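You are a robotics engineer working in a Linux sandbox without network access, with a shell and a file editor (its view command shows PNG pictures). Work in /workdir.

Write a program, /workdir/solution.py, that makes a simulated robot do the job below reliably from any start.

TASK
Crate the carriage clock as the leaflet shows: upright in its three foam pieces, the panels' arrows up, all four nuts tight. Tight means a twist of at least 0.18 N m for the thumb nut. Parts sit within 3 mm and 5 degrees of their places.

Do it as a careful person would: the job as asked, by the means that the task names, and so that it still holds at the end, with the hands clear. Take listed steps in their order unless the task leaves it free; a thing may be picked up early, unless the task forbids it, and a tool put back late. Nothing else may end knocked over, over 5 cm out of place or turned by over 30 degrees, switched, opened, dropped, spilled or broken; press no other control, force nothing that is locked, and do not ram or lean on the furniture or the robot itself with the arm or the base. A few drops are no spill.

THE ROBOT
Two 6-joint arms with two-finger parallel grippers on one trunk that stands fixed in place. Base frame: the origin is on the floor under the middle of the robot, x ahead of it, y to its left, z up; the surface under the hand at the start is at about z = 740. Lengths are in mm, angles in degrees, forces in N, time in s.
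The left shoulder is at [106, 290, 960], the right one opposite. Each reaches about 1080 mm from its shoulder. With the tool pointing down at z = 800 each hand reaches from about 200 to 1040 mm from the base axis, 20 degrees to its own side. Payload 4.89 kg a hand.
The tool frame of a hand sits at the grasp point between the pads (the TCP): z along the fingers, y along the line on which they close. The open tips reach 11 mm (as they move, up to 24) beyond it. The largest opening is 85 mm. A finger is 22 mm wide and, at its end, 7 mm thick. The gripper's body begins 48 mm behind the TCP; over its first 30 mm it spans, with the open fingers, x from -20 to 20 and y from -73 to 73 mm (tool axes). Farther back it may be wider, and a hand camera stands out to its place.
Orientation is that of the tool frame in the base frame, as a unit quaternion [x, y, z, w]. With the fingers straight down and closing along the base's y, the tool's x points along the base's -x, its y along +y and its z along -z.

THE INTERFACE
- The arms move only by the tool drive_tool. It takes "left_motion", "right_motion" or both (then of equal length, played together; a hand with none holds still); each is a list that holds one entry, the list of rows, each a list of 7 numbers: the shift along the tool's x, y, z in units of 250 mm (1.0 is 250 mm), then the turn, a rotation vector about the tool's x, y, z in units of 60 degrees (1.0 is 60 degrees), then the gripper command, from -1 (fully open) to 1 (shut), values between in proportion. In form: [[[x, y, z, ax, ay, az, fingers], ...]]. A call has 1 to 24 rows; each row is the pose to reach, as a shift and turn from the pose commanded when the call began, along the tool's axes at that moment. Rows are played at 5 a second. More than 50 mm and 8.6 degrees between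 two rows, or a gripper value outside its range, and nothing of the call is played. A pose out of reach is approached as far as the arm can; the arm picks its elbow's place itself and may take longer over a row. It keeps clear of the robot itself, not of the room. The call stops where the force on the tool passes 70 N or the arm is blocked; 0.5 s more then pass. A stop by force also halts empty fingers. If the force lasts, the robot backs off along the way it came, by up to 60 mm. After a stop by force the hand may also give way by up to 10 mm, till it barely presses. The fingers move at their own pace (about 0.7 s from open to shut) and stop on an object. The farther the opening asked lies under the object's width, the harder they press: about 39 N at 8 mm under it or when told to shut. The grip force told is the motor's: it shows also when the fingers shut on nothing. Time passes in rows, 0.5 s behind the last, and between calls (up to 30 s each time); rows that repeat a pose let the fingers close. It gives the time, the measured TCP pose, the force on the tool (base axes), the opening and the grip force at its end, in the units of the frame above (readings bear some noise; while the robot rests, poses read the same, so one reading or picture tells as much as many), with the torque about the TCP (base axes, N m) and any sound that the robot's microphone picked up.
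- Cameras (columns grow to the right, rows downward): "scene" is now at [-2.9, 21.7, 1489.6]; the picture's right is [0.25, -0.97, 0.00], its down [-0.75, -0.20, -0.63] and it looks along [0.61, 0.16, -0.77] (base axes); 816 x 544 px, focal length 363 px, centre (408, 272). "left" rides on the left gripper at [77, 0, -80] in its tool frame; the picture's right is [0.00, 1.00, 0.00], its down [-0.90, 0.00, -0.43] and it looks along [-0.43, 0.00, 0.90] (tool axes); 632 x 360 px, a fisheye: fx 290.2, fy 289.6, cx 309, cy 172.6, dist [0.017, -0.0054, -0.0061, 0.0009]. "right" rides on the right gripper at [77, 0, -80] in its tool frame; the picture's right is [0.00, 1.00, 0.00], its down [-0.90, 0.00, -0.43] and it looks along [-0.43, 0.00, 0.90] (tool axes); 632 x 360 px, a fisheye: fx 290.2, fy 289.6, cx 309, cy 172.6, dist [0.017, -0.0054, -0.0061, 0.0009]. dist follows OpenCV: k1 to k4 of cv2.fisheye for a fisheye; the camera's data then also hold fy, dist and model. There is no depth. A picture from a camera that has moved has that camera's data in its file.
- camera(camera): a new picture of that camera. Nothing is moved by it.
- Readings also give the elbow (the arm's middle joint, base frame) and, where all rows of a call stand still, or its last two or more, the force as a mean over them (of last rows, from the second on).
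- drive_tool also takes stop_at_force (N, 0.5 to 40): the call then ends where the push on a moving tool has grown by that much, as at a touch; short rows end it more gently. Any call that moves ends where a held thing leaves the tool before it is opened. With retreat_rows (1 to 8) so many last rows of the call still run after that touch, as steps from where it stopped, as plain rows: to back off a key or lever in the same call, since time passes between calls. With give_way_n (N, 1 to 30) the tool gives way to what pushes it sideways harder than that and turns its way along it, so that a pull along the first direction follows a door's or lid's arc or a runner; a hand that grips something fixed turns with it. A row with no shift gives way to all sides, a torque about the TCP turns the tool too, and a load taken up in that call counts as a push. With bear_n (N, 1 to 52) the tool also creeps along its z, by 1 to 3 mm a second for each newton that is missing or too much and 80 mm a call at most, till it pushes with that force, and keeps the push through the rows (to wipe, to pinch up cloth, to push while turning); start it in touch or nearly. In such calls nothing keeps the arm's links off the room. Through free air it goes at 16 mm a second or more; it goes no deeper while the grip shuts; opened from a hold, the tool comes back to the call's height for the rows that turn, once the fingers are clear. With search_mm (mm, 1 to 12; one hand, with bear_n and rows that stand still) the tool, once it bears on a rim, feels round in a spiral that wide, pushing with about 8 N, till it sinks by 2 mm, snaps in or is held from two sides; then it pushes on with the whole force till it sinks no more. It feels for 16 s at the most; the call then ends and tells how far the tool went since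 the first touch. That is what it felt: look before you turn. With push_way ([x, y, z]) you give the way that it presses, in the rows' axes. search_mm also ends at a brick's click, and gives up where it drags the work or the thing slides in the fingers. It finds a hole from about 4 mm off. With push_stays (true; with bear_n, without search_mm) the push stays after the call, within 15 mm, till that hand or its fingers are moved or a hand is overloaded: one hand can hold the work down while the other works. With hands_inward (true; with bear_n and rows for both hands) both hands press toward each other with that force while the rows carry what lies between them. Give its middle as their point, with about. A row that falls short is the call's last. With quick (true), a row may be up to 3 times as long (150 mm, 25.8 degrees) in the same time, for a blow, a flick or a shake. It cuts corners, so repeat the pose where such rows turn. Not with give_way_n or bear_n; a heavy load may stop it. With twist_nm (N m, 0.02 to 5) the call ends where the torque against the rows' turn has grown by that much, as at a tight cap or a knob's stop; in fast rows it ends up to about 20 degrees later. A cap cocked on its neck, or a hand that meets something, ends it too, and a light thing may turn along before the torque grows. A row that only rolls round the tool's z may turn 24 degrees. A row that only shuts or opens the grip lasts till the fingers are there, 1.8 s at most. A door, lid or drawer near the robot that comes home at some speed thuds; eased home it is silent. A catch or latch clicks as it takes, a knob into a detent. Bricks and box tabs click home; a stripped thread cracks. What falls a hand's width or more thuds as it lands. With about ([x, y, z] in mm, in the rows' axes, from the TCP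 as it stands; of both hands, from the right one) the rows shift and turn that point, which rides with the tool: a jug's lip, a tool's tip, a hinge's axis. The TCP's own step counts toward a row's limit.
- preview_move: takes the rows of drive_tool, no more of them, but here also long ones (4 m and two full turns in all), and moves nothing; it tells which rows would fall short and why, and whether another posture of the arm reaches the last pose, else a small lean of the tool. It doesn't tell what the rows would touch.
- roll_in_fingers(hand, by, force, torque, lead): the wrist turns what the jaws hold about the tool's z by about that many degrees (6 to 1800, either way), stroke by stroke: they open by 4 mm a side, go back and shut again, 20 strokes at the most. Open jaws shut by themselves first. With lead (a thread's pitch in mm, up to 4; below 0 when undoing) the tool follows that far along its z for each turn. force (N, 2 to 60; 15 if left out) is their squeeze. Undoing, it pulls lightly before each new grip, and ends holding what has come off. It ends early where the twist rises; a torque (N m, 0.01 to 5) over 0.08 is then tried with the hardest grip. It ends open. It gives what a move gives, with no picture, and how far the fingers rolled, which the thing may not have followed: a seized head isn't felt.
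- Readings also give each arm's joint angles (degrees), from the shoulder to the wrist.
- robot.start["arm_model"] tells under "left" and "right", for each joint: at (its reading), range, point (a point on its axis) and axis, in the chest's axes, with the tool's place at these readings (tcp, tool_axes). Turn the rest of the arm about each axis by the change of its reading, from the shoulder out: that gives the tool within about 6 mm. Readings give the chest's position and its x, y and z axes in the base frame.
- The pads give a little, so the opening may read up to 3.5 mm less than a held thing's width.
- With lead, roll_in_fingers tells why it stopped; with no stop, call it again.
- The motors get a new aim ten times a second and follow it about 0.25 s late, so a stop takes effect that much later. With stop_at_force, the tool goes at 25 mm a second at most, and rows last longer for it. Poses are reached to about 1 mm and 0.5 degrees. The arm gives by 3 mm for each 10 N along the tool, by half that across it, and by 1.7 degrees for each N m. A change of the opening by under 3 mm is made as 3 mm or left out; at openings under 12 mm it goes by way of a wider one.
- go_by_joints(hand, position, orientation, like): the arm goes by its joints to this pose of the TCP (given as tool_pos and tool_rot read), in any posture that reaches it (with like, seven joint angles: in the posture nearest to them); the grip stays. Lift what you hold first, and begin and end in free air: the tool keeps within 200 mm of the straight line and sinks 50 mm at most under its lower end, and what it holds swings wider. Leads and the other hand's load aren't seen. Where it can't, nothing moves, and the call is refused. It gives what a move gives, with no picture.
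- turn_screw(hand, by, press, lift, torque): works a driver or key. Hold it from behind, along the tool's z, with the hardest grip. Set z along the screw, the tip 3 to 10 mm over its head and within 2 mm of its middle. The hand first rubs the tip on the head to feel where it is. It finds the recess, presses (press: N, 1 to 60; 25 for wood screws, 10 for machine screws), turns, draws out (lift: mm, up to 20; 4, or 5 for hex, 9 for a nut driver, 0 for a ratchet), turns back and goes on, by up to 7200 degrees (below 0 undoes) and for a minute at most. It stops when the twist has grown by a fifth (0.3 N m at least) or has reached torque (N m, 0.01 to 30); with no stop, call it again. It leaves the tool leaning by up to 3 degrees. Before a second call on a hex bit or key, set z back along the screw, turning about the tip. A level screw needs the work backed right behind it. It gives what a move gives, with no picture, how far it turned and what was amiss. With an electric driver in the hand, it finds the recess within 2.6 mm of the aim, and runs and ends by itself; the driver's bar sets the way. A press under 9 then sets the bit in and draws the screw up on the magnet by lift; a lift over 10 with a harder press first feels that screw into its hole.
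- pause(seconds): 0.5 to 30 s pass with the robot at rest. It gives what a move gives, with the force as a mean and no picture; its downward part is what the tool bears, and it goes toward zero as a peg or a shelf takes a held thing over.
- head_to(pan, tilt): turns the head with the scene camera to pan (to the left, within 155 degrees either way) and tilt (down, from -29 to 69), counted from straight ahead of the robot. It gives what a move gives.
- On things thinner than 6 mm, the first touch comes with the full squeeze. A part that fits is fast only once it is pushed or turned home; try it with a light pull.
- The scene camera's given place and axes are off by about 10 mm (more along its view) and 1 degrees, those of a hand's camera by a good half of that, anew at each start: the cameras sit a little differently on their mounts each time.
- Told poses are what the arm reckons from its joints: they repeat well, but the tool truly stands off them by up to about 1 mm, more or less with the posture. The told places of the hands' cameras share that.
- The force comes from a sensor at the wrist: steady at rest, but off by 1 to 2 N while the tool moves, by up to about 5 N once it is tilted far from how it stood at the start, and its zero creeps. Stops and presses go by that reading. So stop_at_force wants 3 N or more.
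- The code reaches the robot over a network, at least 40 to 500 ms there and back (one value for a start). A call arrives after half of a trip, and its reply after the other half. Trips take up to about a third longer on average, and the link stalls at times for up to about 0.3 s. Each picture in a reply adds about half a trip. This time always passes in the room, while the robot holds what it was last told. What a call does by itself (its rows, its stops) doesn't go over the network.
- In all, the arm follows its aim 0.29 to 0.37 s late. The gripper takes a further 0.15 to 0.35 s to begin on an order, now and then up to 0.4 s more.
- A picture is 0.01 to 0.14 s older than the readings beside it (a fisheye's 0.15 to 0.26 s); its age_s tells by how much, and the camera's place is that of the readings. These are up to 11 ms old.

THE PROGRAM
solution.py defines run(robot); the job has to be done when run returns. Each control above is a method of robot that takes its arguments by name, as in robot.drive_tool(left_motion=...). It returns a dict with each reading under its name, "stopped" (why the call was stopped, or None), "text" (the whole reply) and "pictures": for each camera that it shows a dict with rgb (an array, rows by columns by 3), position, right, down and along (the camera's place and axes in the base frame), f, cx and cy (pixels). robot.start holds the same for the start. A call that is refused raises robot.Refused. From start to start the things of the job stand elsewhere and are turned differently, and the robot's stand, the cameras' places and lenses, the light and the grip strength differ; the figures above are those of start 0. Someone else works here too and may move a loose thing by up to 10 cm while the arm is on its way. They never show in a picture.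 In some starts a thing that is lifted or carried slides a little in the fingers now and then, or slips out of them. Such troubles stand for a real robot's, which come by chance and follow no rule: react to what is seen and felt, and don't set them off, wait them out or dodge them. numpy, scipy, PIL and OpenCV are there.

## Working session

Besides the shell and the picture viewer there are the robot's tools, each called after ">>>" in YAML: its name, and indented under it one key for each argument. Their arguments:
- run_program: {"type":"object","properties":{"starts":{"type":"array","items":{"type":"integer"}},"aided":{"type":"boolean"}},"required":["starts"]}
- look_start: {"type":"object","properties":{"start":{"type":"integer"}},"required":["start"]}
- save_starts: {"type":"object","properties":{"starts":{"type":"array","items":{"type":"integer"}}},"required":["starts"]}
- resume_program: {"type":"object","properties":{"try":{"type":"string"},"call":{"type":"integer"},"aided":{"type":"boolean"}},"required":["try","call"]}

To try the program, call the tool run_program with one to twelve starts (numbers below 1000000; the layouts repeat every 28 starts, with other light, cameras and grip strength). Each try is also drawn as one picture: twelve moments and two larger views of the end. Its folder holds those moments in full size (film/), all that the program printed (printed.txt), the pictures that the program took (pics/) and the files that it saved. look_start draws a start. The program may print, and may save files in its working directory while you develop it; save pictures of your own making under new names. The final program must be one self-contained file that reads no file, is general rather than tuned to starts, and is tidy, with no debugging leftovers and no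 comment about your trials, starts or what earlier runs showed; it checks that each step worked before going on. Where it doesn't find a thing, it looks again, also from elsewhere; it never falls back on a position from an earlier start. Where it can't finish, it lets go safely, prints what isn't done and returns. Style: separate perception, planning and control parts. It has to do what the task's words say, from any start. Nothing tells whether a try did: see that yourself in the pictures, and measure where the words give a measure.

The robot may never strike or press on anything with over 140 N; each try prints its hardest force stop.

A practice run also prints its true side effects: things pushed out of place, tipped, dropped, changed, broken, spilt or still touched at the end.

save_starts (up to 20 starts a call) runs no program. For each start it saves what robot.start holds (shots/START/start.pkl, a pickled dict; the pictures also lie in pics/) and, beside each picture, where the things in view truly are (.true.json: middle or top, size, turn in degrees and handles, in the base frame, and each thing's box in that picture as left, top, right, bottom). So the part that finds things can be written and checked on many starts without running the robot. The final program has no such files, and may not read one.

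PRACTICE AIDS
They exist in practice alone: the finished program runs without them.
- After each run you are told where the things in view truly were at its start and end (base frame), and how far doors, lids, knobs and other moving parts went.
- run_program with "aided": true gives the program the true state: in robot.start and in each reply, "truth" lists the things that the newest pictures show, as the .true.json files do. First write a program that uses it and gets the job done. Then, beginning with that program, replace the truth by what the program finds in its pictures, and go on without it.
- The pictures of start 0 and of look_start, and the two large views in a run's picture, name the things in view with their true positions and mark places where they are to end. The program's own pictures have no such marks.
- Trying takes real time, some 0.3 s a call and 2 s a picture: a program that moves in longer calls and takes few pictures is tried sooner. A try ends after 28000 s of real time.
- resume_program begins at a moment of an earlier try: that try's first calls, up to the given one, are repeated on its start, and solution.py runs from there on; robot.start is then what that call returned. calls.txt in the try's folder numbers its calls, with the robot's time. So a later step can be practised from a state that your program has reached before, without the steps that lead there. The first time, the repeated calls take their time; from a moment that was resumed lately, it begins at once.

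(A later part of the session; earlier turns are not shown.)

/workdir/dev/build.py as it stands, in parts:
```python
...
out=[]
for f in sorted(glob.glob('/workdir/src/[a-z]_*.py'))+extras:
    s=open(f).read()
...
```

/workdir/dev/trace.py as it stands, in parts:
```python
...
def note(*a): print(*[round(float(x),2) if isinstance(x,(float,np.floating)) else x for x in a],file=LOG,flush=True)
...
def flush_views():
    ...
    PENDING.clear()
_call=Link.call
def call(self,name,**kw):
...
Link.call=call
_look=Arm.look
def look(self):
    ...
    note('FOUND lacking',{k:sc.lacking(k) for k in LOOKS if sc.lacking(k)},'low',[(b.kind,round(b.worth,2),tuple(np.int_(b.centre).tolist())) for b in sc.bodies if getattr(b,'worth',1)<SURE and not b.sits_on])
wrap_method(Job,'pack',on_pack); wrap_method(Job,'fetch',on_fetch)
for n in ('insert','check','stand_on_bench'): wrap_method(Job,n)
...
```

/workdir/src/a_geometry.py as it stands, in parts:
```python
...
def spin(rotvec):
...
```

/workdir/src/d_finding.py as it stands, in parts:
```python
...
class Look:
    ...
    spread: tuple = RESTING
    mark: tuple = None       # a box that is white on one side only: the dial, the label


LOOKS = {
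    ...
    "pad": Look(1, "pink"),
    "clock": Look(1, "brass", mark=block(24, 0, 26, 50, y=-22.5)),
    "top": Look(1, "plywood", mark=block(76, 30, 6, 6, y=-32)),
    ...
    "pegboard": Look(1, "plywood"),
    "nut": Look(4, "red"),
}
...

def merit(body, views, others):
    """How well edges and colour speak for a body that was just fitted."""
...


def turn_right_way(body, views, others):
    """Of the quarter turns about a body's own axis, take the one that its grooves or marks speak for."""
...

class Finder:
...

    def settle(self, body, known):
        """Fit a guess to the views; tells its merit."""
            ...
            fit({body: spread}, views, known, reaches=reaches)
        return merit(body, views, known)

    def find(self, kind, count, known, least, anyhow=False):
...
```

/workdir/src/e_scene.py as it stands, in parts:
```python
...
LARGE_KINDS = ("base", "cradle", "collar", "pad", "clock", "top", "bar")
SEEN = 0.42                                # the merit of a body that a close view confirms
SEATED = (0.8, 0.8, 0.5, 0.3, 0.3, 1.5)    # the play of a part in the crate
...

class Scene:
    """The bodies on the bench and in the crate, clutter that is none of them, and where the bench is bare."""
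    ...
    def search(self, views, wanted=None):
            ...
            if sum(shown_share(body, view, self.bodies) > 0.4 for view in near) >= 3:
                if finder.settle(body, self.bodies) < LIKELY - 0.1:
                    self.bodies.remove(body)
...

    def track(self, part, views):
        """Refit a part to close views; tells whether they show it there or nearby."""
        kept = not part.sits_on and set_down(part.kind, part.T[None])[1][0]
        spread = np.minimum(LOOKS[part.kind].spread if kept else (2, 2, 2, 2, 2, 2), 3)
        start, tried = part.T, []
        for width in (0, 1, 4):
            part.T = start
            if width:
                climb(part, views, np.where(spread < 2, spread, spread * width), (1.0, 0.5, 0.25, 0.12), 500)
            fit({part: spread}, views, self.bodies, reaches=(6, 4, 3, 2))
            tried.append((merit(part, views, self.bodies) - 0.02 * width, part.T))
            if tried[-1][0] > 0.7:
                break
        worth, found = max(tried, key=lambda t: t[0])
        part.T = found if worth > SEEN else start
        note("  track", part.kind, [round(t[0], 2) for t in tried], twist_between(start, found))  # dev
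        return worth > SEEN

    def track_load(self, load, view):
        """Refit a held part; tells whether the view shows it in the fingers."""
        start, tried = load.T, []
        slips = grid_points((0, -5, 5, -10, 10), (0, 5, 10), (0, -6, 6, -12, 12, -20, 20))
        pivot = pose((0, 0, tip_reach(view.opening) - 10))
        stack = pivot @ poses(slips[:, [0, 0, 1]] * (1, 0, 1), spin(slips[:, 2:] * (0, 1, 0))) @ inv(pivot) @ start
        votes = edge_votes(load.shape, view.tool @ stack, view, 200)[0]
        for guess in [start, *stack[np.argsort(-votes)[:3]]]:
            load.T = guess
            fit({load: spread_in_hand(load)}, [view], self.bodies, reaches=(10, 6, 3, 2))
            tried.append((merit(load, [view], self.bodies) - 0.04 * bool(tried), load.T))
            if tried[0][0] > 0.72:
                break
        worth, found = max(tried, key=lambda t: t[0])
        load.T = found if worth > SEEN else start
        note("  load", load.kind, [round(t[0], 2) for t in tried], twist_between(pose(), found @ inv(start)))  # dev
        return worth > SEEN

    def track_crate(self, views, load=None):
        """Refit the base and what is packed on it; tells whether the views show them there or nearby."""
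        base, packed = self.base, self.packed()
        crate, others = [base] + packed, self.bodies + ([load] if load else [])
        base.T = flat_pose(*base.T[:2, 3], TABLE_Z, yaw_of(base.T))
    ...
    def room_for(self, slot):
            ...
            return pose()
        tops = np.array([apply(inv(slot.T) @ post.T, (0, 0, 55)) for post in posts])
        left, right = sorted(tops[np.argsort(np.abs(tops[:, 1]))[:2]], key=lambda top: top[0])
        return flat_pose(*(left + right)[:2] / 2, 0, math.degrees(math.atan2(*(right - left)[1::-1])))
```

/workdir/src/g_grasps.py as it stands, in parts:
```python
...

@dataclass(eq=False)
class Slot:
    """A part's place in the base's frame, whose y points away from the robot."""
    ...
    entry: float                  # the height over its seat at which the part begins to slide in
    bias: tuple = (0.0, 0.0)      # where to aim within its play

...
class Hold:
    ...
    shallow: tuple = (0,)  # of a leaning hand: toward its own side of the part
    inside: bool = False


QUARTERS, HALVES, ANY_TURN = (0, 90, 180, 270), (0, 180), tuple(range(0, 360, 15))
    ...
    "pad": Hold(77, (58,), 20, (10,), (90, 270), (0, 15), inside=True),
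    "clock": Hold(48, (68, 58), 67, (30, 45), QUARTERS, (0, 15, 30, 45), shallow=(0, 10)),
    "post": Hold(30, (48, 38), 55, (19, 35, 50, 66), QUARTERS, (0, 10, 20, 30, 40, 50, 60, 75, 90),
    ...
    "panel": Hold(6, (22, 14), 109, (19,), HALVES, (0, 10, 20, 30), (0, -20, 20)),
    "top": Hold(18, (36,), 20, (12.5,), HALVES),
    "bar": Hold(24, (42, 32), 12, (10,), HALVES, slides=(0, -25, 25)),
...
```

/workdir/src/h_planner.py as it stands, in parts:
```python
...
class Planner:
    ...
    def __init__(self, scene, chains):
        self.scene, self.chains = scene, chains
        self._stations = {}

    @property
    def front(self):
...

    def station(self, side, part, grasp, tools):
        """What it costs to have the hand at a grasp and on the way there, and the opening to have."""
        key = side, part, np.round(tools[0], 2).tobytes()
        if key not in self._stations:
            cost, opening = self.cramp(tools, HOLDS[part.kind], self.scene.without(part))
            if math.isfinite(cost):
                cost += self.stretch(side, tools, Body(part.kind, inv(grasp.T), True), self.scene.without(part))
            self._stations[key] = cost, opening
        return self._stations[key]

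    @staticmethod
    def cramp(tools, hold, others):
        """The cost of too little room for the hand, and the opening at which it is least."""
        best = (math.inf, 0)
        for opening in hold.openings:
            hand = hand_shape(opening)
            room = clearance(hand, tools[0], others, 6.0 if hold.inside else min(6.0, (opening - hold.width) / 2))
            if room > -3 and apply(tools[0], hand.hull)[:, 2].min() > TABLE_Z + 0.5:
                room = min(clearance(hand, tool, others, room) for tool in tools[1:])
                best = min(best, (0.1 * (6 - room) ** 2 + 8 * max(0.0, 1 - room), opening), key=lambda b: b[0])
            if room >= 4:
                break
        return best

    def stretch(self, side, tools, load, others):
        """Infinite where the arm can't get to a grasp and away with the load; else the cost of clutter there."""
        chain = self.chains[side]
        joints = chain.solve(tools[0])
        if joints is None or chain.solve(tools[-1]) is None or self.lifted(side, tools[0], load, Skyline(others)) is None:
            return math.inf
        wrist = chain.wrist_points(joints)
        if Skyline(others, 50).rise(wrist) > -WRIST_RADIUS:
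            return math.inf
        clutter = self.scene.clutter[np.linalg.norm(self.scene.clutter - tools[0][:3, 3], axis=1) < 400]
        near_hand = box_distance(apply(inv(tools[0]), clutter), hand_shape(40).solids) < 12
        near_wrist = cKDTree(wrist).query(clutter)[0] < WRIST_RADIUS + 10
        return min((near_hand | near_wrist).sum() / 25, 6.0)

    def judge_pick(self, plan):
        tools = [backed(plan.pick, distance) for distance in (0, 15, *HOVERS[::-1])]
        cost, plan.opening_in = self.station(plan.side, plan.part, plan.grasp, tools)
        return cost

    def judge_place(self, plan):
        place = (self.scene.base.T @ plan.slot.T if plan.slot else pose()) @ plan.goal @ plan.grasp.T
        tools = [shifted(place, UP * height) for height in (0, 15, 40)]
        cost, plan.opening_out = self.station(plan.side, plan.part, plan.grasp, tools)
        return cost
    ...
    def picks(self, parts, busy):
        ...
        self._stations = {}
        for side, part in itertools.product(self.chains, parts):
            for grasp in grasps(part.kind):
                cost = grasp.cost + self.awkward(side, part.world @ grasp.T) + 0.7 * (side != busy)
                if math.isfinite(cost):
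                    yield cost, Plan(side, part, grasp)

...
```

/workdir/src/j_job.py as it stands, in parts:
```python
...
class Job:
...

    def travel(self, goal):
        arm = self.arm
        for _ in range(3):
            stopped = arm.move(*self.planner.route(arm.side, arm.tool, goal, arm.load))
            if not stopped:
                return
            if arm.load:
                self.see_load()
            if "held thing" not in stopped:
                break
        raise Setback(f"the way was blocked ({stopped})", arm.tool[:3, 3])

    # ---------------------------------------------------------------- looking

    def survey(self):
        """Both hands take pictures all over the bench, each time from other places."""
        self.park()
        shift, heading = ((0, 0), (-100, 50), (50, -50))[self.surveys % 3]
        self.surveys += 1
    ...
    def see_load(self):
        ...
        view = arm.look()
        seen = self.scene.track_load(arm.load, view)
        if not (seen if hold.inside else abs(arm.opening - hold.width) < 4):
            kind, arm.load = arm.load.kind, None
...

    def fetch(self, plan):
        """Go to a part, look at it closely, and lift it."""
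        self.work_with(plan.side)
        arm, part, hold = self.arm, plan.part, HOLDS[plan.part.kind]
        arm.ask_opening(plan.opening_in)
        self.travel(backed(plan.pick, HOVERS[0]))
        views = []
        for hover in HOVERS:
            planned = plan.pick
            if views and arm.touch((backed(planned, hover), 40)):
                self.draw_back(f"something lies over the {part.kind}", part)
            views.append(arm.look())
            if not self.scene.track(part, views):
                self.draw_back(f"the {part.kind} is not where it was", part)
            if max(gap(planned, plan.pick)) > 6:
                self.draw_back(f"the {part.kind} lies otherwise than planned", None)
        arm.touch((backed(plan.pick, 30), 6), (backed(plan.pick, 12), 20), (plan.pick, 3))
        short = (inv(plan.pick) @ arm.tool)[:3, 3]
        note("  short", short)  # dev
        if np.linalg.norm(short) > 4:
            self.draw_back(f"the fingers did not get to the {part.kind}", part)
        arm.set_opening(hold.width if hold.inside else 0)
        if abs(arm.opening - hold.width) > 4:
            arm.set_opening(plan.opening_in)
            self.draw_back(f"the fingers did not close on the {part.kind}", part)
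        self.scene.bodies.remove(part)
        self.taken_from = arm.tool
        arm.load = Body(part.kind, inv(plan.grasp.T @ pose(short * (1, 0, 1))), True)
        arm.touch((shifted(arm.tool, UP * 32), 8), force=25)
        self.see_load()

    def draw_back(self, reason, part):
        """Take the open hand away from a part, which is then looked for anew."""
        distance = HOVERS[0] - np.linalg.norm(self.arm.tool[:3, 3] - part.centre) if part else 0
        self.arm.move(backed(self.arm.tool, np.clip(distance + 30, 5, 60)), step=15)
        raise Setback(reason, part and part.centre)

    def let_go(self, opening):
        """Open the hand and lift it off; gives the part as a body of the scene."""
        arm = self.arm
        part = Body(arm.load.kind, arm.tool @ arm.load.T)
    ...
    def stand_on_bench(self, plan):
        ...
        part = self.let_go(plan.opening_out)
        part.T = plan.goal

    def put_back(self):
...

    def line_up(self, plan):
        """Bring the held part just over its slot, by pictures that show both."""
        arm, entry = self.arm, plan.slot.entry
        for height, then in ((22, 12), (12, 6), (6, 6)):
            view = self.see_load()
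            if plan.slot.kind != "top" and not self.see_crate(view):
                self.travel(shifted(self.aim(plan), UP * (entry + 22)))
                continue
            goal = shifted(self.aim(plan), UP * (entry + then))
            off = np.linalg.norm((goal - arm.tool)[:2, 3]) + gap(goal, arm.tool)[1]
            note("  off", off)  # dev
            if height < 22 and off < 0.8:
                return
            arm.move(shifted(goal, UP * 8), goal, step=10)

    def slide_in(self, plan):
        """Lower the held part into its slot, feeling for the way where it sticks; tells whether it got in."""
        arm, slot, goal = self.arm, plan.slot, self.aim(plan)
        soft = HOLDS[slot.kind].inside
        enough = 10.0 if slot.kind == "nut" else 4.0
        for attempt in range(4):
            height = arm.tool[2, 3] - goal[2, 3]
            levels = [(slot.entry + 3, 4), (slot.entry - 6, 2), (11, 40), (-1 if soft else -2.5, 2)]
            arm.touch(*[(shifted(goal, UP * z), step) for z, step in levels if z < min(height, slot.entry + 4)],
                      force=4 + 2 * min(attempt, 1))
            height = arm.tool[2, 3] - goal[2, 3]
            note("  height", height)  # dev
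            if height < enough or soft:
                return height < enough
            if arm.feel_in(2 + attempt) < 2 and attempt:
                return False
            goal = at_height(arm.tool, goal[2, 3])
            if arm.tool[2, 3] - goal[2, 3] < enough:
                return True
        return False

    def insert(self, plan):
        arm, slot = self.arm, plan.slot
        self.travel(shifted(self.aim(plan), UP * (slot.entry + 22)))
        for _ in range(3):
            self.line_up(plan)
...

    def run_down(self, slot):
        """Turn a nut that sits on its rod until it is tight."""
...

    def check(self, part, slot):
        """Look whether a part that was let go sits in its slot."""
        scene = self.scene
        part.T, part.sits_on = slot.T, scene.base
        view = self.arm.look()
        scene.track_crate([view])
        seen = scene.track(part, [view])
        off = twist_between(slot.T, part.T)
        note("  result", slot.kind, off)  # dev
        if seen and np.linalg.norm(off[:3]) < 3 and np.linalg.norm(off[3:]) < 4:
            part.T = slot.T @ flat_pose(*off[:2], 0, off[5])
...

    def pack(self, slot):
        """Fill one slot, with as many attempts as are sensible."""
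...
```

```bash
cd /workdir && cat > /tmp/p1.py <<'EOF'
import re
def sub(f,a,b,n=1):
    s=open(f).read(); assert s.count(a)>=1,(f,a); open(f,'w').write(s.replace(a,b) if n==0 else s.replace(a,b,n))
def between(f,a,b,new):
    s=open(f).read(); i=s.index(a); j=s.index(b,i) if b else len(s); open(f,'w').write(s[:i]+new+s[j:])
D,E,G,H,I,J=['/workdir/src/'+n for n in ('d_finding.py','e_scene.py','g_grasps.py','h_planner.py','i_control.py','j_job.py')]
EOF
cp /tmp/p1.py dev/ed.py; cat > /tmp/p2.py <<'EOF'
from ed import *
sub(D,"""    mark: tuple = None       # a box that is white on one side only: the dial, the label
""","""    mark: tuple = None       # a box that is white on one side only: the dial, the label
    doubt: float = 0.03      # how much merit a wrong pose can gain from reflections and shadows
""")
sub(D,"mark=block(24, 0, 26, 50, y=-22.5))","mark=block(24, 0, 26, 50, y=-22.5), doubt=0.12)")
sub(D,'"nut": Look(4, "red"),','"nut": Look(4, "red", doubt=0.07),')
between(D,"def merit(","def turn_right_way",'''def merit(body, views, others, colour_needed=0.77):
    """How well edges and colour speak for a body that was just fitted."""
    points = apply(body.pose_in(views[0]), body.shape.inner[:60])
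    others = [other for other in others if other is not body]
    return body.support * min(1.0, seen_share(points, LOOKS[body.kind].colour, views, others) / colour_needed)


''')
between(E,"SEEN = 0.42","class Scene",'''SEEN, GONE = 0.40, 0.27     # merits of a body that a close view confirms, and rules out
SOME_COLOUR = 0.35          # the share of its colour that a known body still shows in shade or glare
SEATED = (0.8, 0.8, 0.02, 0.02, 0.02, 1.5)      # the play of a part in the crate
LYING = (2, 2, 2, 2, 2, 2)

# How a held part may lie otherwise than thought, in the tool's axes.
FIRM = (0.3, 0.1, 0.01, 0.01, 0.01, 0.01)
SLID = (2, 0.3, 2, 0.4, 3, 0.5)
FLOATING = (2, 1, 2, 1.5, 1.5, 1)


def in_tool_axes(body, spread):
    """The covariance of a held body's pose."""
    back = inv(body.T)
    carry = block_diag(back[:3, :3], back[:3, :3])
    carry[:3, 3:] = np.radians(np.cross(back[:3, 3], back[:3, :3].T).T)
    return carry @ np.diag(np.square(spread)) @ carry.T


''')
between(E,"    def track(self","    def track_crate",'''    def track(self, part, views):
        """Refit a part to close views, if they show it there or nearby; tells its merit."""
        level, kept = set_down(part.kind, part.T[None])
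        kept = kept[0] and not part.sits_on and part.T[2, 2] > 0
        spread = np.minimum(LOOKS[part.kind].spread if kept else LYING, 3)
        start, tried = part.T, []
        for width in (0, 1, 4):
            part.T = level[0] if kept and part.kind != "panel" else start
            if width:
                climb(part, views, np.where(spread < 2, spread, spread * width), (1.0, 0.5, 0.25, 0.12), 500)
            fit({part: spread}, views, self.bodies, reaches=(6, 4, 3, 2))
            tried.append((merit(part, views, self.bodies, SOME_COLOUR) - LOOKS[part.kind].doubt * bool(width), part.T))
            if tried[-1][0] > 0.73 - LOOKS[part.kind].doubt:
                break
        worth, found = max(tried, key=lambda t: t[0])
        part.T = found if worth > SEEN else start
        note("  track", part.kind, [round(t[0], 2) for t in tried], twist_between(start, found))  # dev
        return worth

    def track_load(self, load, view, floating):
        """Refit a held part, which keeps its place unless the view shows that it slid; tells its merit."""
        start, doubt, tried = load.T, LOOKS[load.kind].doubt, []
        slips = grid_points((0, -5, 5, -10, 10), (0, -5, 5, 10), (0, -6, 6, -12, 12, -20, 20))
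        pivot = pose((0, 0, tip_reach(view.opening) - 10))
        stack = pivot @ poses(slips[:, [0, 0, 1]] * (1, 0, 1), spin(slips[:, 2:] * (0, 1, 0))) @ inv(pivot) @ start
        votes = edge_votes(load.shape, view.tool @ stack, view, 200)[0]
        guesses = [(start, FIRM, 0), (start, SLID, doubt)] + [(T, SLID, doubt + 0.03) for T in stack[np.argsort(-votes)[:3]]]
        for load.T, spread, handicap in guesses:
            fit({load: in_tool_axes(load, FLOATING if floating else spread)}, [view], self.bodies,
                reaches=(10, 6, 3, 2) if handicap else (5, 3, 2))
            tried.append((merit(load, [view], self.bodies, SOME_COLOUR) - handicap, load.T))
            if len(tried) == 2 and max(worth for worth, _ in tried) > 0.73 - 2 * doubt:
                break
        worth, found = max(tried, key=lambda t: t[0])
        load.T = found if worth > GONE else start
        note("  load", load.kind, [round(t[0], 2) for t in tried], twist_between(pose(), found @ inv(start)))  # dev
        return worth

    def seat(self, part, slot, views):
        """Count a part as packed if the views show it in its slot, else as loose where it seems to be."""
        part.T, part.sits_on = slot.T, self.base
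        self.track_crate(views)
        seated, worth, doubt = part.T, merit(part, views, self.bodies, SOME_COLOUR), LOOKS[part.kind].doubt
        elsewhere = self.track(part, views) > worth + doubt + 0.04 and gap(seated, part.T)[0] > 2.5
        off = np.abs(twist_between(slot.T, seated))
        note("  seated", slot.kind, round(worth, 2), elsewhere, twist_between(slot.T, seated))  # dev
        if worth > SEEN - doubt and not elsewhere:
            part.T = seated
            if off[:2].max() < slot.play[0] and off[5] < slot.play[1]:
                return True
        part.T, part.sits_on = part.world, None
        return False

''')
sub(E,"""        tops = np.array([apply(inv(slot.T) @ post.T, (0, 0, 55)) for post in posts])
        left, right = sorted(tops[np.argsort(np.abs(tops[:, 1]))[:2]], key=lambda top: top[0])
""","""        grooves = np.vstack([apply(inv(slot.T) @ post.T, [(11, 0, 0), (0, 11, 0)]) for post in posts])
        left, right = sorted(grooves[np.argsort(np.abs(grooves[:, 1]))[:2]], key=lambda groove: groove[0])
""")
between(G,"    bias: tuple","@dataclass\nclass Hold",'''    play: tuple = (3.0, 5.0)      # how far off and turned it may sit, so that the next parts still fit
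    bias: tuple = (0.0, 0.0)      # where to aim within its play

    @property
    def over_rods(self):
        """The height over its seat at which the part is level with the rods' ends."""
        return ROD_TOP_Z - self.T[2, 3] - SHAPES[self.kind].bounds[0, 2]


def leaflet():
    """The places in the leaflet's order; of like ones, those far from the robot come first."""
    corners = [(k, *ROD_XY[k]) for k in (3, 2, 0, 1)]
    sides = [(0, ROD_OFFSET, 0), (-ROD_OFFSET, 0, 90), (ROD_OFFSET, 0, 90), (0, -ROD_OFFSET, 0)]
    return [Slot("cradle", flat_pose(0, 0, DECK_Z), 10, (1.2, 0.9)),
            Slot("clock", flat_pose(0, 0, 38), 22),
            Slot("collar", flat_pose(0, 0, 60), 53, (1.4, 1.0)),
            *[Slot("post", flat_pose(x, y, 81, 90 * k), 146, bias=0.5 * np.sign((x, y))) for k, x, y in corners],
            *[Slot("panel", flat_pose(x, y, DECK_Z, yaw), 110) for x, y, yaw in sides],
            Slot("pad", flat_pose(0, 0, 114), 22),
            Slot("top", flat_pose(0, 0, 136), 36),
            *[Slot("bar", flat_pose(0, y, 142), 30) for y in (ROD_OFFSET, -ROD_OFFSET)],
            *[Slot("nut", flat_pose(x, y, 154), 18) for _, x, y in corners]]


''')
sub(G,"    inside: bool = False\n","    inside: bool = False\n    weight: float = 0.7\n")
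sub(G,"(0, 15, 30, 45), shallow=(0, 10)),","(0, 15, 30, 45), shallow=(0, 10), weight=3.8),")
sub(G,'"top": Hold(18, (36,), 20, (12.5,), HALVES),','"top": Hold(18, (36,), 20, (12.5,), HALVES, weight=1.6),')

sub(H,"""        self._stations = {}

    @property""","""        self.failed_picks = []
        self._stations = {}

    @property""")
between(H,"    def station(","    def stretch(",'''    def station(self, side, part, grasp, tools):
        """What it costs to have the hand at a grasp and on the way there, and the opening to have."""
        key = side, part, np.round(tools[0], 2).tobytes()
        if key not in self._stations:
            others, load = self.scene.without(part), Body(part.kind, inv(grasp.T), True)
            cost, opening = self.cramp(tools, HOLDS[part.kind], others)
            if math.isfinite(cost):
                cost += self.stretch(side, tools, load, others)
            if math.isfinite(cost):
                cost += self.snag(tools[0], load, others)
            self._stations[key] = cost, opening
        return self._stations[key]

    @staticmethod
    def cramp(tools, hold, others):
        """The cost of too little room for the open hand, and the opening at which it is least."""
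        best = (math.inf, 0)
        for opening in hold.openings:
            hand = hand_shape(opening)
            room = clearance(hand, tools[0], others, 6.0 if hold.inside else min(6.0, (opening - hold.width) / 2))
            if room > -2 and apply(tools[0], hand.hull)[:, 2].min() > TABLE_Z + 0.5:
                room = min(clearance(hand, tool, others, room) for tool in tools[1:])
                best = min(best, (0.1 * (6 - room) ** 2 + 8 * max(0.0, 1 - room), opening), key=lambda b: b[0])
            if room >= 4:
                break
        return best

    @staticmethod
    def snag(tool, load, others):
        """The cost of what the shut fingers and their load may catch on, straight over a grasp."""
        shut, room, load_room = hand_shape(HOLDS[load.kind].width), 4.0, -1.0
        for height in (0, 12, 28, 50, 80):
            room = clearance(shut, shifted(tool, UP * height), others, room)
            if room < -0.5:
                return math.inf
            if height:
                load_room = clearance(load.shape, shifted(tool, UP * height) @ load.T, others, load_room)
        return (4 - room) ** 2 + 3 * (-1 - load_room)

''')
sub(H,"joints is None or chain.solve(tools[-1]) is None or","joints is None or chain.solve(tools[-2]) is None or")
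sub(H,"""        tools = [backed(plan.pick, distance) for distance in (0, 15, *HOVERS[::-1])]
        cost, plan.opening_in = self.station(plan.side, plan.part, plan.grasp, tools)
        return cost
""","""        tools = [backed(plan.pick, distance) for distance in (0, 15, 28, *HOVERS[::-1])]
        cost, plan.opening_in = self.station(plan.side, plan.part, plan.grasp, tools + [shifted(tools[-1], UP * 45)])
        alike = [np.abs(tools[0] - pick)[:3] < (0.3, 0.3, 0.3, 10) for pick in self.failed_picks]
        return cost + 6 * sum(test.all() for test in alike)
""")
sub(H,"for height in (0, 15, 40)]\n        cost, plan.opening_out","for height in (0, 15, 40, 60)]\n        cost, plan.opening_out")

between(J,"    def travel(","    # ---------------------------------------------------------------- looking",'''    def travel(self, goal):
        """Go over everything to a tool pose; the way down to it stops at a touch."""
        arm = self.arm
        for _ in range(3):
            points = [arm.tool] + self.planner.route(arm.side, arm.tool, goal, arm.load)
            down = points[-2][2, 3] > goal[2, 3] + 1 and np.linalg.norm((goal - points[-2])[:2, 3]) < 3
            stopped = arm.move(*points[1:len(points) - down]) or down and arm.touch((goal, 40), force=5)
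            if not stopped:
                return
            if "held thing" not in stopped:
                arm.rise(30)
            if arm.load:
                self.see_load()
            if "held thing" not in stopped:
                break
        raise Setback("the way was blocked", arm.tool[:3, 3])

''')
sub(J,"""        seen = self.scene.track_load(arm.load, view)
        if not (seen if hold.inside""","""        worth = self.scene.track_load(arm.load, view, hold.inside)
        if not (worth > GONE if hold.inside""")
between(J,"    def fetch(","    def let_go(",'''    def fetch(self, plan):
        """Go to a part, look at it closely, take it and lift it."""
        self.work_with(plan.side)
        self.approach(plan)
        self.take(plan)
        self.lift(plan)

    def approach(self, plan):
        arm, part, views = self.arm, plan.part, []
        arm.ask_opening(plan.opening_in)
        self.travel(backed(plan.pick, HOVERS[0]))
        for hover in HOVERS:
            planned = plan.pick
            if views and arm.touch((backed(planned, hover), 40)):
                self.draw_back(plan, f"something lies over the {part.kind}")
            views.append(arm.look())
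            if self.scene.track(part, views) < SEEN:
                self.draw_back(plan, f"the {part.kind} is not where it was")
            if max(gap(planned, plan.pick)) > 6:
                arm.move(backed(arm.tool, HOVERS[0] + 5 - hover), step=15)
                raise Setback(f"the {part.kind} lies otherwise than planned")

    def take(self, plan):
        arm, part, hold = self.arm, plan.part, HOLDS[plan.part.kind]
        arm.touch((backed(plan.pick, 30), 6), (backed(plan.pick, 12), 20), (plan.pick, 3))
        short = (inv(plan.pick) @ arm.tool)[:3, 3]
        note("  short", short)  # dev
        if np.linalg.norm(short) > 4:
            self.draw_back(plan, f"the fingers did not get to the {part.kind}")
        arm.set_opening(hold.width if hold.inside else 0)
        if abs(arm.opening - hold.width) > 4:
            arm.set_opening(plan.opening_in)
            self.draw_back(plan, f"the fingers did not close on the {part.kind}")
        self.taken_from = arm.tool
        arm.load = Body(part.kind, inv(plan.grasp.T @ pose(short * (1, 0, 1))), True)

    def lift(self, plan):
        """Lift what was taken over everything, unless something else hangs on it."""
        arm, part = self.arm, plan.part
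        over = self.planner.lifted(arm.side, arm.tool, arm.load, Skyline(self.scene.without(part)))
        stopped = arm.touch((shifted(arm.tool, UP * 40) if over is None else over, 30), force=3.2 + HOLDS[part.kind].weight)
        if stopped and "held thing" not in stopped:
            arm.touch((self.taken_from, 4), force=8)
            arm.set_opening(plan.opening_in)
            arm.load = None
            self.draw_back(plan, f"the {part.kind} is caught")
        self.scene.bodies.remove(part)
        self.see_load()

    def draw_back(self, plan, reason):
        """Take the open hand away from a part, which is then looked for anew and taken otherwise."""
        self.planner.failed_picks.append(plan.pick)
        behind = -(inv(plan.pick) @ self.arm.tool)[2, 3]
        self.arm.move(backed(self.arm.tool, np.clip(HOVERS[0] - behind, 5, 70)), step=15)
        raise Setback(reason, plan.part.centre)

''')
between(J,"    def line_up(","    def run_down(",'''    def line_up(self, plan):
        """Bring the held part from over the rods to just over its slot, by pictures that show both."""
        arm, slot = self.arm, plan.slot
        self.travel(shifted(self.aim(plan), UP * (slot.over_rods + 22)))
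        for look in range(4):
            view = self.see_load()
            if slot.kind != "top" and not self.see_crate(view):
                self.travel(shifted(self.aim(plan), UP * (slot.over_rods + 22)))
                continue
            goal = shifted(self.aim(plan), UP * (slot.entry + 11))
            off = np.linalg.norm((goal - arm.tool)[:2, 3]) + gap(goal, arm.tool)[1]
            note("  off", off, (goal - arm.tool)[:3, 3])  # dev
            if abs(arm.tool[2, 3] - goal[2, 3]) < 5 and (off < 1.2 or look == 3):
                return
            if arm.touch((at_height(goal, max(arm.tool[2, 3] - 3, goal[2, 3] + 6)), 4), (goal, 40), force=5):
                arm.rise(20)
                self.see_load()
                raise Setback(f"something is in the {slot.kind}'s way", goal[:3, 3])

    def slide_in(self, plan, aside):
        """Lower the held part into its slot, feeling for the way where it sticks; tells whether it got in."""
        arm, slot, goal = self.arm, plan.slot, self.aim(plan) @ pose((aside, 0, 0))
        foam = HOLDS[slot.kind].inside
        enough = 10.0 if slot.kind == "nut" else 3.5
        for attempt in range(4):
            height = arm.tool[2, 3] - goal[2, 3]
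            levels = [(slot.entry + 6, 3), (slot.entry - 6, 2), (11, 40), (-1 if foam else -2.5, 2)]
            arm.touch(*[(shifted(goal, UP * z), step) for z, step in levels if z < min(height, slot.entry + 7)],
                      force=4 + 2 * min(attempt, 1))
            height = arm.tool[2, 3] - goal[2, 3]
            note("  height", height)  # dev
            if height < enough or foam or slot.kind == "clock":
                return height < enough
            if arm.feel_in(2 + attempt) < 2 and attempt:
                return False
            goal = at_height(arm.tool, goal[2, 3])
            if arm.tool[2, 3] - goal[2, 3] < enough:
                return True
        return False

    def insert(self, plan):
        arm, slot = self.arm, plan.slot
        for aside in (0, 0, 1.5, -1.5):
            self.line_up(plan)
            if self.slide_in(plan, aside):
                return
            arm.touch((at_height(arm.tool, self.aim(plan)[2, 3] + slot.over_rods + 22), 40), force=12)
        raise Setback(f"the {slot.kind} did not go in")

''')
between(J,"    def check(","    def pack(",'''    def check(self, part, slot):
        """Look whether a part that was let go sits in its slot; in doubt, from several sides."""
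        if self.scene.seat(part, slot, [self.arm.look()]):
            return
        views = self.look_around(self.scene.base.T[:3, 3])
        if not self.scene.seat(part, slot, views):
            self.scene.search(views, slot.kind)
            raise Setback(f"the {slot.kind} does not sit right")

''')
EOF
dev/py /tmp/p2.py && cat dev/tplan.py
```

```text
"""tplan.py layouts [-v]: dry-run the planner on stored scenes"""
from tscene import *
from h_planner import *
st=pickle.load(open('/workdir/shots/0/start.pkl','rb'))
CH={h:Chain(st['arm_model'][h],pose(st['chest position'],np.transpose(st['chest axes']))) for h in ('left','right')}
def lean(T): return np.linalg.norm(lean_of(T))
def check(P,side,a,b,load,w):
    bad=[]; pts=P.route(side,a,b,load); path=[]; s=a
    for g in pts: path+=leg(s,g,CH[side].turn_between(s,g),45); s=g
    n=sum(CH[side].solve(t) is None for t in path)
    if n: bad.append('IK%d'%n)
    return bad
def dry(s,verbose):
    sc=load_scene(s); P=Planner(sc,CH); busy=None; out=[]; t0=time.time()
    cur={'left':tool_pose((400,700,1080)),'right':tool_pose((400,-700,1080))}
    def do(p):
        nonlocal busy
        goal=sc.base.T@p.slot.T@p.goal if p.slot else p.goal; place=goal@p.grasp.T
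        bad=check(P,p.side,cur[p.side],backed(p.pick,95),None,0)
        sc.bodies.remove(p.part); over=shifted(place,UP*((p.slot.entry if p.slot else 0)+15))
        bad+=check(P,p.side,shifted(p.pick,UP*30),over,Body(p.part.kind,inv(p.grasp.T),True),0)
        txt='%s%s:%s c%.0f l%.0f/%.0f h%.0f/%.0f o%d/%d%s'%('' if p.slot else '^' if abs(goal[2,2])>.9 else '_',p.part.kind,p.side[0],P.cost,lean(p.pick),lean(place),heading_of(p.pick),heading_of(place),p.opening_in,p.opening_out,' '+' '.join(bad) if bad else '')
        if verbose or bad or (not p.slot and (p.part.kind!='nut' or P.cost>9)) or P.cost>16 or lean(place)>12: out.append(txt)
        sc.bodies.append(p.part); cur[p.side]=shifted(place,UP*70); busy=p.side
        if p.slot: p.part.T,p.part.sits_on=p.slot.T,sc.base
        else: p.part.T=set_down(p.part.kind,goal[None])[0][0]
    for b in P.in_the_way():
        P.cost,p=P.by_way_of_bench([b],busy)
        if p: do(p)
        else: out.append('!!CANNOT CLEAR %s'%b.kind)
    for slot in leaflet():
        for k in range(3):
            parts=sc.loose(slot.kind)
            if not parts: break
            p=P.next_move(parts,slot,busy)
            if p is None: out.append('!!NO PLAN %s %s'%(slot.kind,slot.T[:2,3])); break
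            do(p)
            if p.slot: break
    print(s,'%.0fs'%(time.time()-t0),np.int_(sc.base.T[:2,3]),' | '.join(out),flush=True)
if __name__=='__main__':
    for s in sys.argv[1:]:
        if s!='-v': dry(int(s),'-v' in sys.argv)
```

```bash
cd /workdir && cat > /tmp/p3.py <<'EOF'
from ed import *
sub(J,"        part.T = plan.goal\n","        part.T = set_down(part.kind, plan.goal[None])[0][0]\n")
sub(D,'''    def settle(self, body, known):''','''    def settle(self, body, known, colour_needed=0.77):''')
sub(D,"        return merit(body, views, known)\n","        return merit(body, views, known, colour_needed)\n")
sub(E,"finder.settle(body, self.bodies) < LIKELY - 0.1","finder.settle(body, self.bodies, SOME_COLOUR) < SEEN - LOOKS[body.kind].doubt")
T='/workdir/dev/trace.py'
between(T,"_call=Link.call","_look=Arm.look",'''_call=Link.call; CMD={}; GOAL={}; _print=print; NP=[0]
def print(*a):
    note('PRINT',*a); NP[0]+=1
    if NP[0]<3 or str(a[0]).startswith(('Not done','The clock','Stopped','Trace')): _print(*a)
def L(x): return '['+' '.join('%.1f'%v for v in x)+']'
def call(self,name,**kw):
    flush_views()
    for h,a in JOB[0].arms.items(): CMD.setdefault(h,a.tool)
    r=_call(self,name,**kw); NC[0]+=1
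    if name!='camera':
        h='left' if 'left_motion' in kw or kw.get('hand')=='left' else 'right'; err=''
        for g,a in JOB[0].arms.items():
            if g+'_motion' in kw and not r['stopped'] and 'bear_n' not in kw:
                row=np.array(kw[g+'_motion'][0][-1]); CMD[g]=CMD[g]@pose(row[:3]*250,spin(row[3:6]*60))
                if g==h and g in GOAL: err='e%s c%s a%.1f'%(L((a.tool-GOAL[g])[:3,3]),L((a.tool-CMD[g])[:3,3]),gap(a.tool,GOAL[g])[1])
            elif g==h: CMD[g]=a.tool
        opts=' '.join('%s=%s'%(k.replace('stop_at_force','saf'),v) for k,v in kw.items() if 'motion' not in k and k not in('hand','push_way'))
        extra={k:v for k,v in r.items() if not k.startswith(('left','right','chest','head','stopped','stops so')) and k not in('t','text','pictures','truth')}
        stop=(r['stopped'] or '').replace('the force on the tool changed by as much as was asked','TOUCH').replace('stopped in row ','r').split('; the commanded')[0]
        note('   #%d'%NC[0],name[:5],h[0],opts,len(kw.get(h+'_motion',[[]])[0]),'t',r['t'],L(r[h+'_tool_pos']),'F'+L(r[h+'_force']),'w',r[h+'_grip_width'],r[h+'_finger_force'],stop[:150],extra or '',err,'M',r[h+'_ft_torque'])
    self.last=r
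    return r
Link.call=call
_rows=Arm.rows
def rows(self,path): GOAL[self.side]=path[-1]; return _rows(self,path)
Arm.rows=rows
''')
sub(T,"'left the fingers'" if False else "wrap_method(Job,'pack',on_pack)","wrap_method(Job,'pack',on_pack)")
EOF
dev/py /tmp/p3.py; (dev/py dev/tplan.py 0 1 2 3 4 5 6 7 8 9 10 11 12 13 > /tmp/o1 2>&1 & dev/py dev/tplan.py 14 15 16 17 18 19 20 21 22 23 24 25 26 27 > /tmp/o2 2>&1; wait); cat /tmp/o1 /tmp/o2 | cut -c1-520
```

```text
Still running in the background as job /tmp/bash_jobs.1000/14ec00be5969 (pid 4892).
```

```bash
cat /tmp/o1 /tmp/o2 | cut -c1-420
```

```text
0 96s [575 219] ^post:r c14 l55/50 h98/30 o48/48 | top:r c17 l0/0 h86/-92 o36/36 | ^bar:r c5 l0/0 h-87/0 o42/42 | ^bar:r c3 l0/0 h0/0 o42/42 | ^bar:r c3 l0/0 h0/0 o42/42 | ^bar:r c3 l0/0 h0/0 o42/42 | ^bar:r c3 l0/0 h0/0 o42/42 | ^bar:r c3 l0/0 h0/0 o42/42 | ^nut:l c4 l15/15 h10/-0 o44/44 | ^nut:l c4 l15/15 h28/-15 o44/44
1 92s [574  94] ^post:r c13 l23/60 h89/-0 o48/48 IK2 | post:r c4 l0/0 h-83/-0 o48/48 IK20 | ^bar:l c8 l0/0 h90/-0 o42/42 | ^bar:l c3 l0/0 h-0/-0 o42/42 | ^bar:l c3 l0/0 h-0/-0 o42/42 | ^bar:l c3 l0/0 h-0/-0 o42/42 | ^bar:l c3 l0/0 h-0/-0 o42/42 | ^bar:l c3 l0/0 h-0/-0 o42/42 | ^nut:l c4 l15/15 h5/0 o44/44 | ^nut:l c4 l15/15 h-58/-0 o44/44
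2 102s [574  44] ^post:l c13 l50/40 h1/-0 o48/48 | ^bar:l c8 l0/0 h90/0 o42/42 | ^bar:l c4 l0/0 h0/0 o42/42 | ^bar:l c4 l0/0 h0/0 o42/42 | ^bar:l c4 l0/0 h0/0 o42/42 | ^bar:l c4 l0/0 h0/0 o42/42 | ^bar:l c4 l0/0 h0/0 o42/42 | nut:l c16 l0/0 h-36/0 o44/44 | ^nut:l c4 l15/15 h-66/-15 o44/44
3 124s [674 144] ^post:l c12 l40/50 h76/-0 o48/48 | ^post:l c12 l50/40 h-74/-0 o48/48 | ^bar:l c7 l0/0 h92/-0 o42/42 | ^bar:l c3 l0/0 h-0/-0 o42/42 | ^bar:l c3 l0/0 h-0/-0 o42/42 | ^bar:l c3 l0/0 h-0/-0 o42/42 | ^bar:l c3 l0/0 h-0/-0 o42/42 | ^bar:l c3 l0/0 h-0/-0 o42/42 | ^nut:l c5 l15/15 h-58/-0 o44/44 | ^nut:l c15 l45/45 h32/30 o44/44
4 88s [570 203] ^post:l c12 l50/40 h83/-30 o48/48 | ^post:r c12 l49/40 h71/-0 o48/48 | ^bar:l c7 l0/0 h-83/-0 o42/42 | ^bar:l c3 l0/0 h-0/-0 o42/42 | ^bar:l c3 l0/0 h-0/-0 o42/42 | ^bar:l c3 l0/0 h-0/-0 o42/42 | ^bar:l c3 l0/0 h-0/-0 o42/42 | ^bar:l c3 l0/0 h-0/-0 o42/42 | ^nut:l c4 l15/15 h4/0 o44/44 | nut:l c20 l0/0 h32/1 o44/44 | ^nut:l c5 l15/15 h-62/-0 o44/44
5 90s [574 194] ^bar:l c7 l0/0 h90/-0 o32/42 | ^bar:l c4 l0/0 h-0/-0 o42/42 | ^bar:l c4 l0/0 h-0/-0 o42/42 | ^bar:l c4 l0/0 h-0/-0 o42/42 | ^bar:l c4 l0/0 h-0/-0 o42/42 | ^bar:l c4 l0/0 h-0/-0 o42/42 | ^nut:l c4 l15/15 h-4/0 o44/44
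6 68s [724  44] ^post:l c11 l37/30 h77/-0 o48/48 | ^bar:l c8 l0/0 h90/30 o42/42 | ^bar:l c4 l0/0 h30/30 o42/42 | ^bar:l c4 l0/0 h30/30 o42/42 | ^bar:l c4 l0/0 h30/30 o42/42 | ^bar:l c4 l0/0 h30/30 o42/42 | ^bar:l c4 l0/0 h30/30 o42/42 | ^nut:l c4 l15/15 h-12/-15 o44/44
7 109s [677   3] ^post:r c13 l40/50 h-120/30 o48/48 | ^bar:l c10 l0/0 h90/-0 o42/42 | ^bar:l c3 l0/0 h-0/-0 o42/42 | ^bar:l c3 l0/0 h-0/-0 o42/42 | ^bar:l c3 l0/0 h-0/-0 o42/42 | ^bar:l c3 l0/0 h-0/-0 o42/42 | ^bar:l c3 l0/0 h-0/-0 o42/42 | ^nut:r c4 l15/15 h12/-15 o44/44 | ^nut:l c4 l15/15 h-54/-15 o44/44
8 105s [566   4] ^post:r c11 l41/40 h21/-30 o48/48 | ^post:r c13 l40/50 h-44/-30 o38/48 | ^bar:l c7 l0/0 h-86/-0 o32/42 | ^bar:l c3 l0/0 h-0/-0 o42/42 | ^bar:l c3 l0/0 h-0/-0 o42/42 | ^bar:l c3 l0/0 h-0/-0 o42/42 | ^bar:l c3 l0/0 h-0/-0 o42/42 | ^bar:l c3 l0/0 h-0/-0 o42/42 | ^nut:r c4 l15/15 h2/0 o44/44
9 101s [574  94] ^bar:l c9 l0/0 h90/0 o32/42 | ^bar:l c3 l0/0 h0/0 o42/42 | ^bar:l c3 l0/0 h0/0 o42/42 | ^bar:l c3 l0/0 h0/0 o42/42 | ^bar:l c3 l0/0 h0/0 o42/42 | ^bar:l c3 l0/0 h0/0 o42/42 | ^nut:l c4 l15/15 h0/0 o44/44
14 68s [724  94] _post:r c23 l29/15 h74/-30 o48/48 | ^post:r c10 l50/40 h-30/-60 o48/48 | ^post:r c14 l45/60 h76/-30 o48/48 | panel:r c18 l20/20 h82/90 o22/22 | ^bar:l c9 l0/0 h95/-0 o42/42 | ^bar:l c4 l0/0 h-0/-0 o42/42 | ^bar:l c4 l0/0 h-0/-0 o42/42 | ^bar:l c4 l0/0 h-0/-0 o42/42 | ^bar:l c4 l0/0 h-0/-0 o42/42 | ^bar:l c4 l0/0 h-0/-0 o42/42 | nut:l c17 l0/0 h-123/-0 o44/44 | ^nut:l c3 l15/15 h9/-15 o44/44
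15 87s [623  44] ^post:r c5 l9/10 h84/0 o38/48 | ^bar:l c8 l0/0 h87/-0 o42/42 | ^bar:l c4 l0/0 h-0/-0 o42/42 | ^bar:l c4 l0/0 h-0/-0 o42/42 | ^bar:l c4 l0/0 h-0/-0 o42/42 | ^bar:l c4 l0/0 h-0/-0 o42/42 | ^bar:l c4 l0/0 h-0/-0 o42/42 | ^nut:l c4 l15/15 h-15/0 o44/44
16 89s [624  -5] ^post:r c6 l22/10 h-51/-0 o38/48 | ^bar:r c9 l0/0 h88/-0 o42/42 | ^bar:l c3 l0/0 h-0/-0 o42/42 | ^bar:l c3 l0/0 h-0/-0 o42/42 | ^bar:l c3 l0/0 h-0/-0 o42/42 | ^bar:l c3 l0/0 h-0/-0 o42/42 | ^bar:l c3 l0/0 h-0/-0 o42/42 | ^nut:r c4 l15/15 h0/0 o44/44
17 79s [672  64] ^bar:l c8 l0/0 h-88/0 o32/42 | ^bar:l c3 l0/0 h0/0 o42/42 | ^bar:l c3 l0/0 h0/0 o42/42 | ^bar:l c3 l0/0 h0/0 o42/42 | ^bar:l c3 l0/0 h0/0 o42/42 | ^bar:l c3 l0/0 h0/0 o42/42 | ^nut:l c3 l15/15 h-1/-15 o44/44 | ^nut:l c4 l15/15 h10/-15 o44/44
18 80s [624  93] ^bar:l c8 l0/0 h-85/0 o32/42 | ^bar:l c3 l0/0 h0/0 o42/42 | ^bar:l c3 l0/0 h0/0 o42/42 | ^bar:l c3 l0/0 h0/0 o42/42 | ^bar:l c3 l0/0 h0/0 o42/42 | ^bar:l c3 l0/0 h0/0 o42/42 | ^nut:l c3 l15/15 h-2/-0 o44/44
19 79s [674 144] ^post:l c12 l40/50 h-98/0 o48/48 | ^bar:l c9 l0/0 h90/0 o42/42 | ^bar:l c4 l0/0 h0/0 o42/42 | ^bar:l c4 l0/0 h0/0 o42/42 | ^bar:l c4 l0/0 h0/0 o42/42 | ^bar:l c4 l0/0 h0/0 o42/42 | ^bar:l c4 l0/0 h0/0 o42/42 | ^nut:l c3 l15/15 h12/-15 o44/44 | ^nut:l c4 l15/15 h-60/-30 o44/44
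20 92s [624  93] ^bar:l c8 l0/0 h86/-0 o42/42 | ^bar:l c3 l0/0 h-0/-0 o42/42 | ^bar:l c3 l0/0 h-0/-0 o42/42 | ^bar:l c3 l0/0 h-0/-0 o42/42 | ^bar:l c3 l0/0 h-0/-0 o42/42 | ^bar:l c3 l0/0 h-0/-0 o42/42 | ^nut:l c5 l15/15 h-65/-15 o44/44
21 77s [574  45] ^post:l c12 l2/50 h-83/0 o48/48 | ^bar:l c6 l0/0 h90/0 o42/42 | ^bar:l c3 l0/0 h0/0 o42/42 | ^bar:l c3 l0/0 h0/0 o42/42 | ^bar:l c3 l0/0 h0/0 o42/42 | ^bar:l c3 l0/0 h0/0 o42/42 | ^bar:l c3 l0/0 h0/0 o42/42 | ^nut:l c4 l15/15 h0/-15 o44/44
22 102s [528  59] ^bar:l c9 l0/0 h-90/0 o32/42 | ^bar:l c3 l0/0 h0/0 o42/42 | ^bar:l c3 l0/0 h0/0 o42/42 | ^bar:l c3 l0/0 h0/0 o42/42 | ^bar:l c3 l0/0 h0/0 o42/42 | ^bar:l c3 l0/0 h0/0 o42/42 | ^nut:l c4 l15/15 h5/0 o44/44
23 92s [524 143] ^post:r c14 l39/60 h5/-30 o48/48 | ^bar:l c7 l0/0 h-89/-0 o42/42 | ^bar:l c3 l0/0 h-0/-0 o42/42 | ^bar:l c3 l0/0 h-0/-0 o42/42 | ^bar:l c3 l0/0 h-0/-0 o42/42 | ^bar:l c3 l0/0 h-0/-0 o42/42 | ^bar:l c3 l0/0 h-0/-0 o42/42 | ^nut:l c4 l15/15 h2/-0 o44/44 | ^nut:l c8 l30/30 h-68/15 o44/44
24 83s [576   0] ^bar:l c7 l0/0 h90/-0 o42/42 | ^bar:l c3 l0/0 h-0/-0 o42/42 | ^bar:l c3 l0/0 h-0/-0 o42/42 | ^bar:l c3 l0/0 h-0/-0 o42/42 | ^bar:l c3 l0/0 h-0/-0 o42/42 | ^bar:l c3 l0/0 h-0/-0 o42/42 | ^nut:l c4 l15/15 h-15/-0 o44/44
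```

```bash
cd /workdir && pkill -f tplan; cat > /tmp/p4.py <<'EOF'
from ed import *
between(H,"    @staticmethod\n    def snag(","    def stretch(",'''    @staticmethod
    def snag(tool, hold, others):
        """The cost of what the shut fingers may catch on, at a grasp and straight over it."""
        room = 3.0
        for height in (0, 12, 28, 50, 80):
            room = clearance(hand_shape(hold.width), shifted(tool, UP * height), others, room)
            if room < -0.5:
                return math.inf
        return (3 - room) ** 2

    def burden(self, part):
        """The cost of what lies on a part."""
        room = min(clearance(part.shape, shifted(part.world, UP * height), self.scene.without(part), -1.0)
                   for height in (10, 25, 50))
        return 3 * (-1 - room)

''')
sub(H,"cost += self.snag(tools[0], load, others)","cost += self.snag(tools[0], HOLDS[part.kind], others)")
sub(H,"""        for side, part in itertools.product(self.chains, parts):
            for grasp in grasps(part.kind):
                cost = grasp.cost + self.awkward""","""        burdens = {part: self.burden(part) for part in parts}
        for side, part in itertools.product(self.chains, parts):
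            for grasp in grasps(part.kind):
                cost = burdens[part] - min(burdens.values()) + grasp.cost + self.awkward""")
sub(H,"""                cost = burdens[part] - min(burdens.values()) + grasp.cost + self.awkward(side, part.world @ grasp.T) + 0.7 * (side != busy)
""","""                cost = grasp.cost + self.awkward(side, part.world @ grasp.T) + 0.7 * (side != busy)
                cost += burdens[part] - min(burdens.values())
""")
EOF
dev/py /tmp/p4.py; (timeout 550 dev/py dev/tplan.py 0 1 2 3 4 5 6 7 8 9 10 11 12 13 > /tmp/o1 2>&1 & timeout 550 dev/py dev/tplan.py 14 15 16 17 18 19 20 21 22 23 24 25 26 27 > /tmp/o2 2>&1; wait); cat /tmp/o1 /tmp/o2 | sed 's/ o4[248]\/4[248]//g' | cut -c1-300
```

```text
0 30s [575 219] ^post:r c14 l55/50 h98/30 | ^nut:l c4 l15/15 h-5/15 | ^nut:l c4 l15/15 h28/15
1 22s [574  94] ^post:r c13 l23/60 h89/-0 IK2 | post:r c3 l0/0 h-83/-0 IK20 | ^nut:l c4 l15/15 h5/0 | ^nut:l c4 l15/15 h-58/-0
2 27s [574  44] ^post:l c13 l50/40 h1/-0 | ^nut:l c4 l15/15 h-66/-15
3 76s [674 144] ^post:l c12 l40/50 h76/-0 | ^post:l c12 l50/40 h-74/-0 | ^nut:l c5 l15/15 h-58/-0 | ^nut:l c14 l45/45 h32/30
4 36s [570 203] ^post:l c12 l50/40 h83/-30 | ^post:r c12 l49/40 h71/-0 | ^nut:l c4 l15/15 h4/0 | ^nut:l c5 l15/15 h-62/-0
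5 20s [574 194] ^nut:l c4 l15/15 h-4/-30
6 24s [724  44] ^post:l c11 l37/30 h77/-0 | ^nut:l c4 l15/15 h-12/-15
7 34s [677   3] ^post:r c13 l40/50 h-120/30 | ^nut:l c4 l15/15 h-3/0
8 52s [566   4] ^post:r c11 l41/40 h21/-30 | ^post:r c13 l40/50 h-44/-30 o38/48 | ^nut:l c4 l15/15 h2/0
9 22s [574  94] ^nut:l c4 l15/15 h0/0
10 68s [524 145] _post:r c20 l16/0 h-84/-0 o38/48 | ^post:l c11 l50/40 h-96/30 | ^post:r c14 l30/60 h-0/-30 | ^nut:l c4 l15/15 h-13/-15 | ^nut:l c7 l15/15 h-59/-0
11 24s [624  44] ^post:l c12 l35/30 h92/-0 o38/48 | ^nut:l c4 l15/15 h5/0
12 22s [624  44] ^nut:l c3 l15/15 h0/0 | ^nut:l c3 l15/15 h-11/0 | ^nut:l c4 l15/15 h-55/-0
13 27s [674 144] 
14 25s [724  94] _post:r c23 l29/15 h74/-30 | ^post:r c10 l50/40 h-30/-60 | ^post:r c14 l45/60 h76/-30 | panel:r c15 l20/20 h82/90 o22/22 | ^nut:l c3 l15/15 h9/-15
15 15s [623  44] ^post:r c5 l9/10 h84/0 o38/48 | ^nut:l c4 l15/15 h-15/0
16 19s [624  -5] ^post:r c6 l22/10 h-51/-0 o38/48 | ^nut:r c4 l15/15 h0/0
17 17s [672  64] ^nut:l c3 l15/15 h-1/-15 | ^nut:l c4 l15/15 h10/-15
18 17s [624  93] ^nut:l c3 l15/15 h-2/-0
19 23s [674 144] ^post:l c12 l40/50 h-98/0 | ^nut:l c3 l15/15 h12/-15 | ^nut:l c4 l15/15 h-60/-30
20 21s [624  93] ^nut:l c5 l15/15 h-65/-15
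21 22s [574  45] ^post:l c12 l2/50 h-83/0 | ^nut:l c4 l15/15 h0/-15
22 21s [528  59] ^nut:l c4 l15/15 h-10/-15
23 49s [524 143] ^post:r c14 l39/60 h5/-30 | ^nut:l c4 l15/15 h2/-0 | ^nut:l c8 l30/30 h82/-15
24 17s [576   0] ^nut:r c4 l15/15 h15/0
25 38s [568 173] ^post:r c20 l44/30 h68/-0 | ^nut:l c4 l15/15 h3/-0
26 31s [574 144] ^post:l c13 l30/60 h42/-0 | ^nut:l c4 l15/15 h3/0 | ^nut:l c4 l15/15 h-15/-0 o35/44
27 27s [524 194] ^nut:l c4 l15/15 h3/0 | ^nut:l c4 l15/15 h6/-0
```

```bash
cd /workdir && dev/mk
```

```text
built 2323 lines
```

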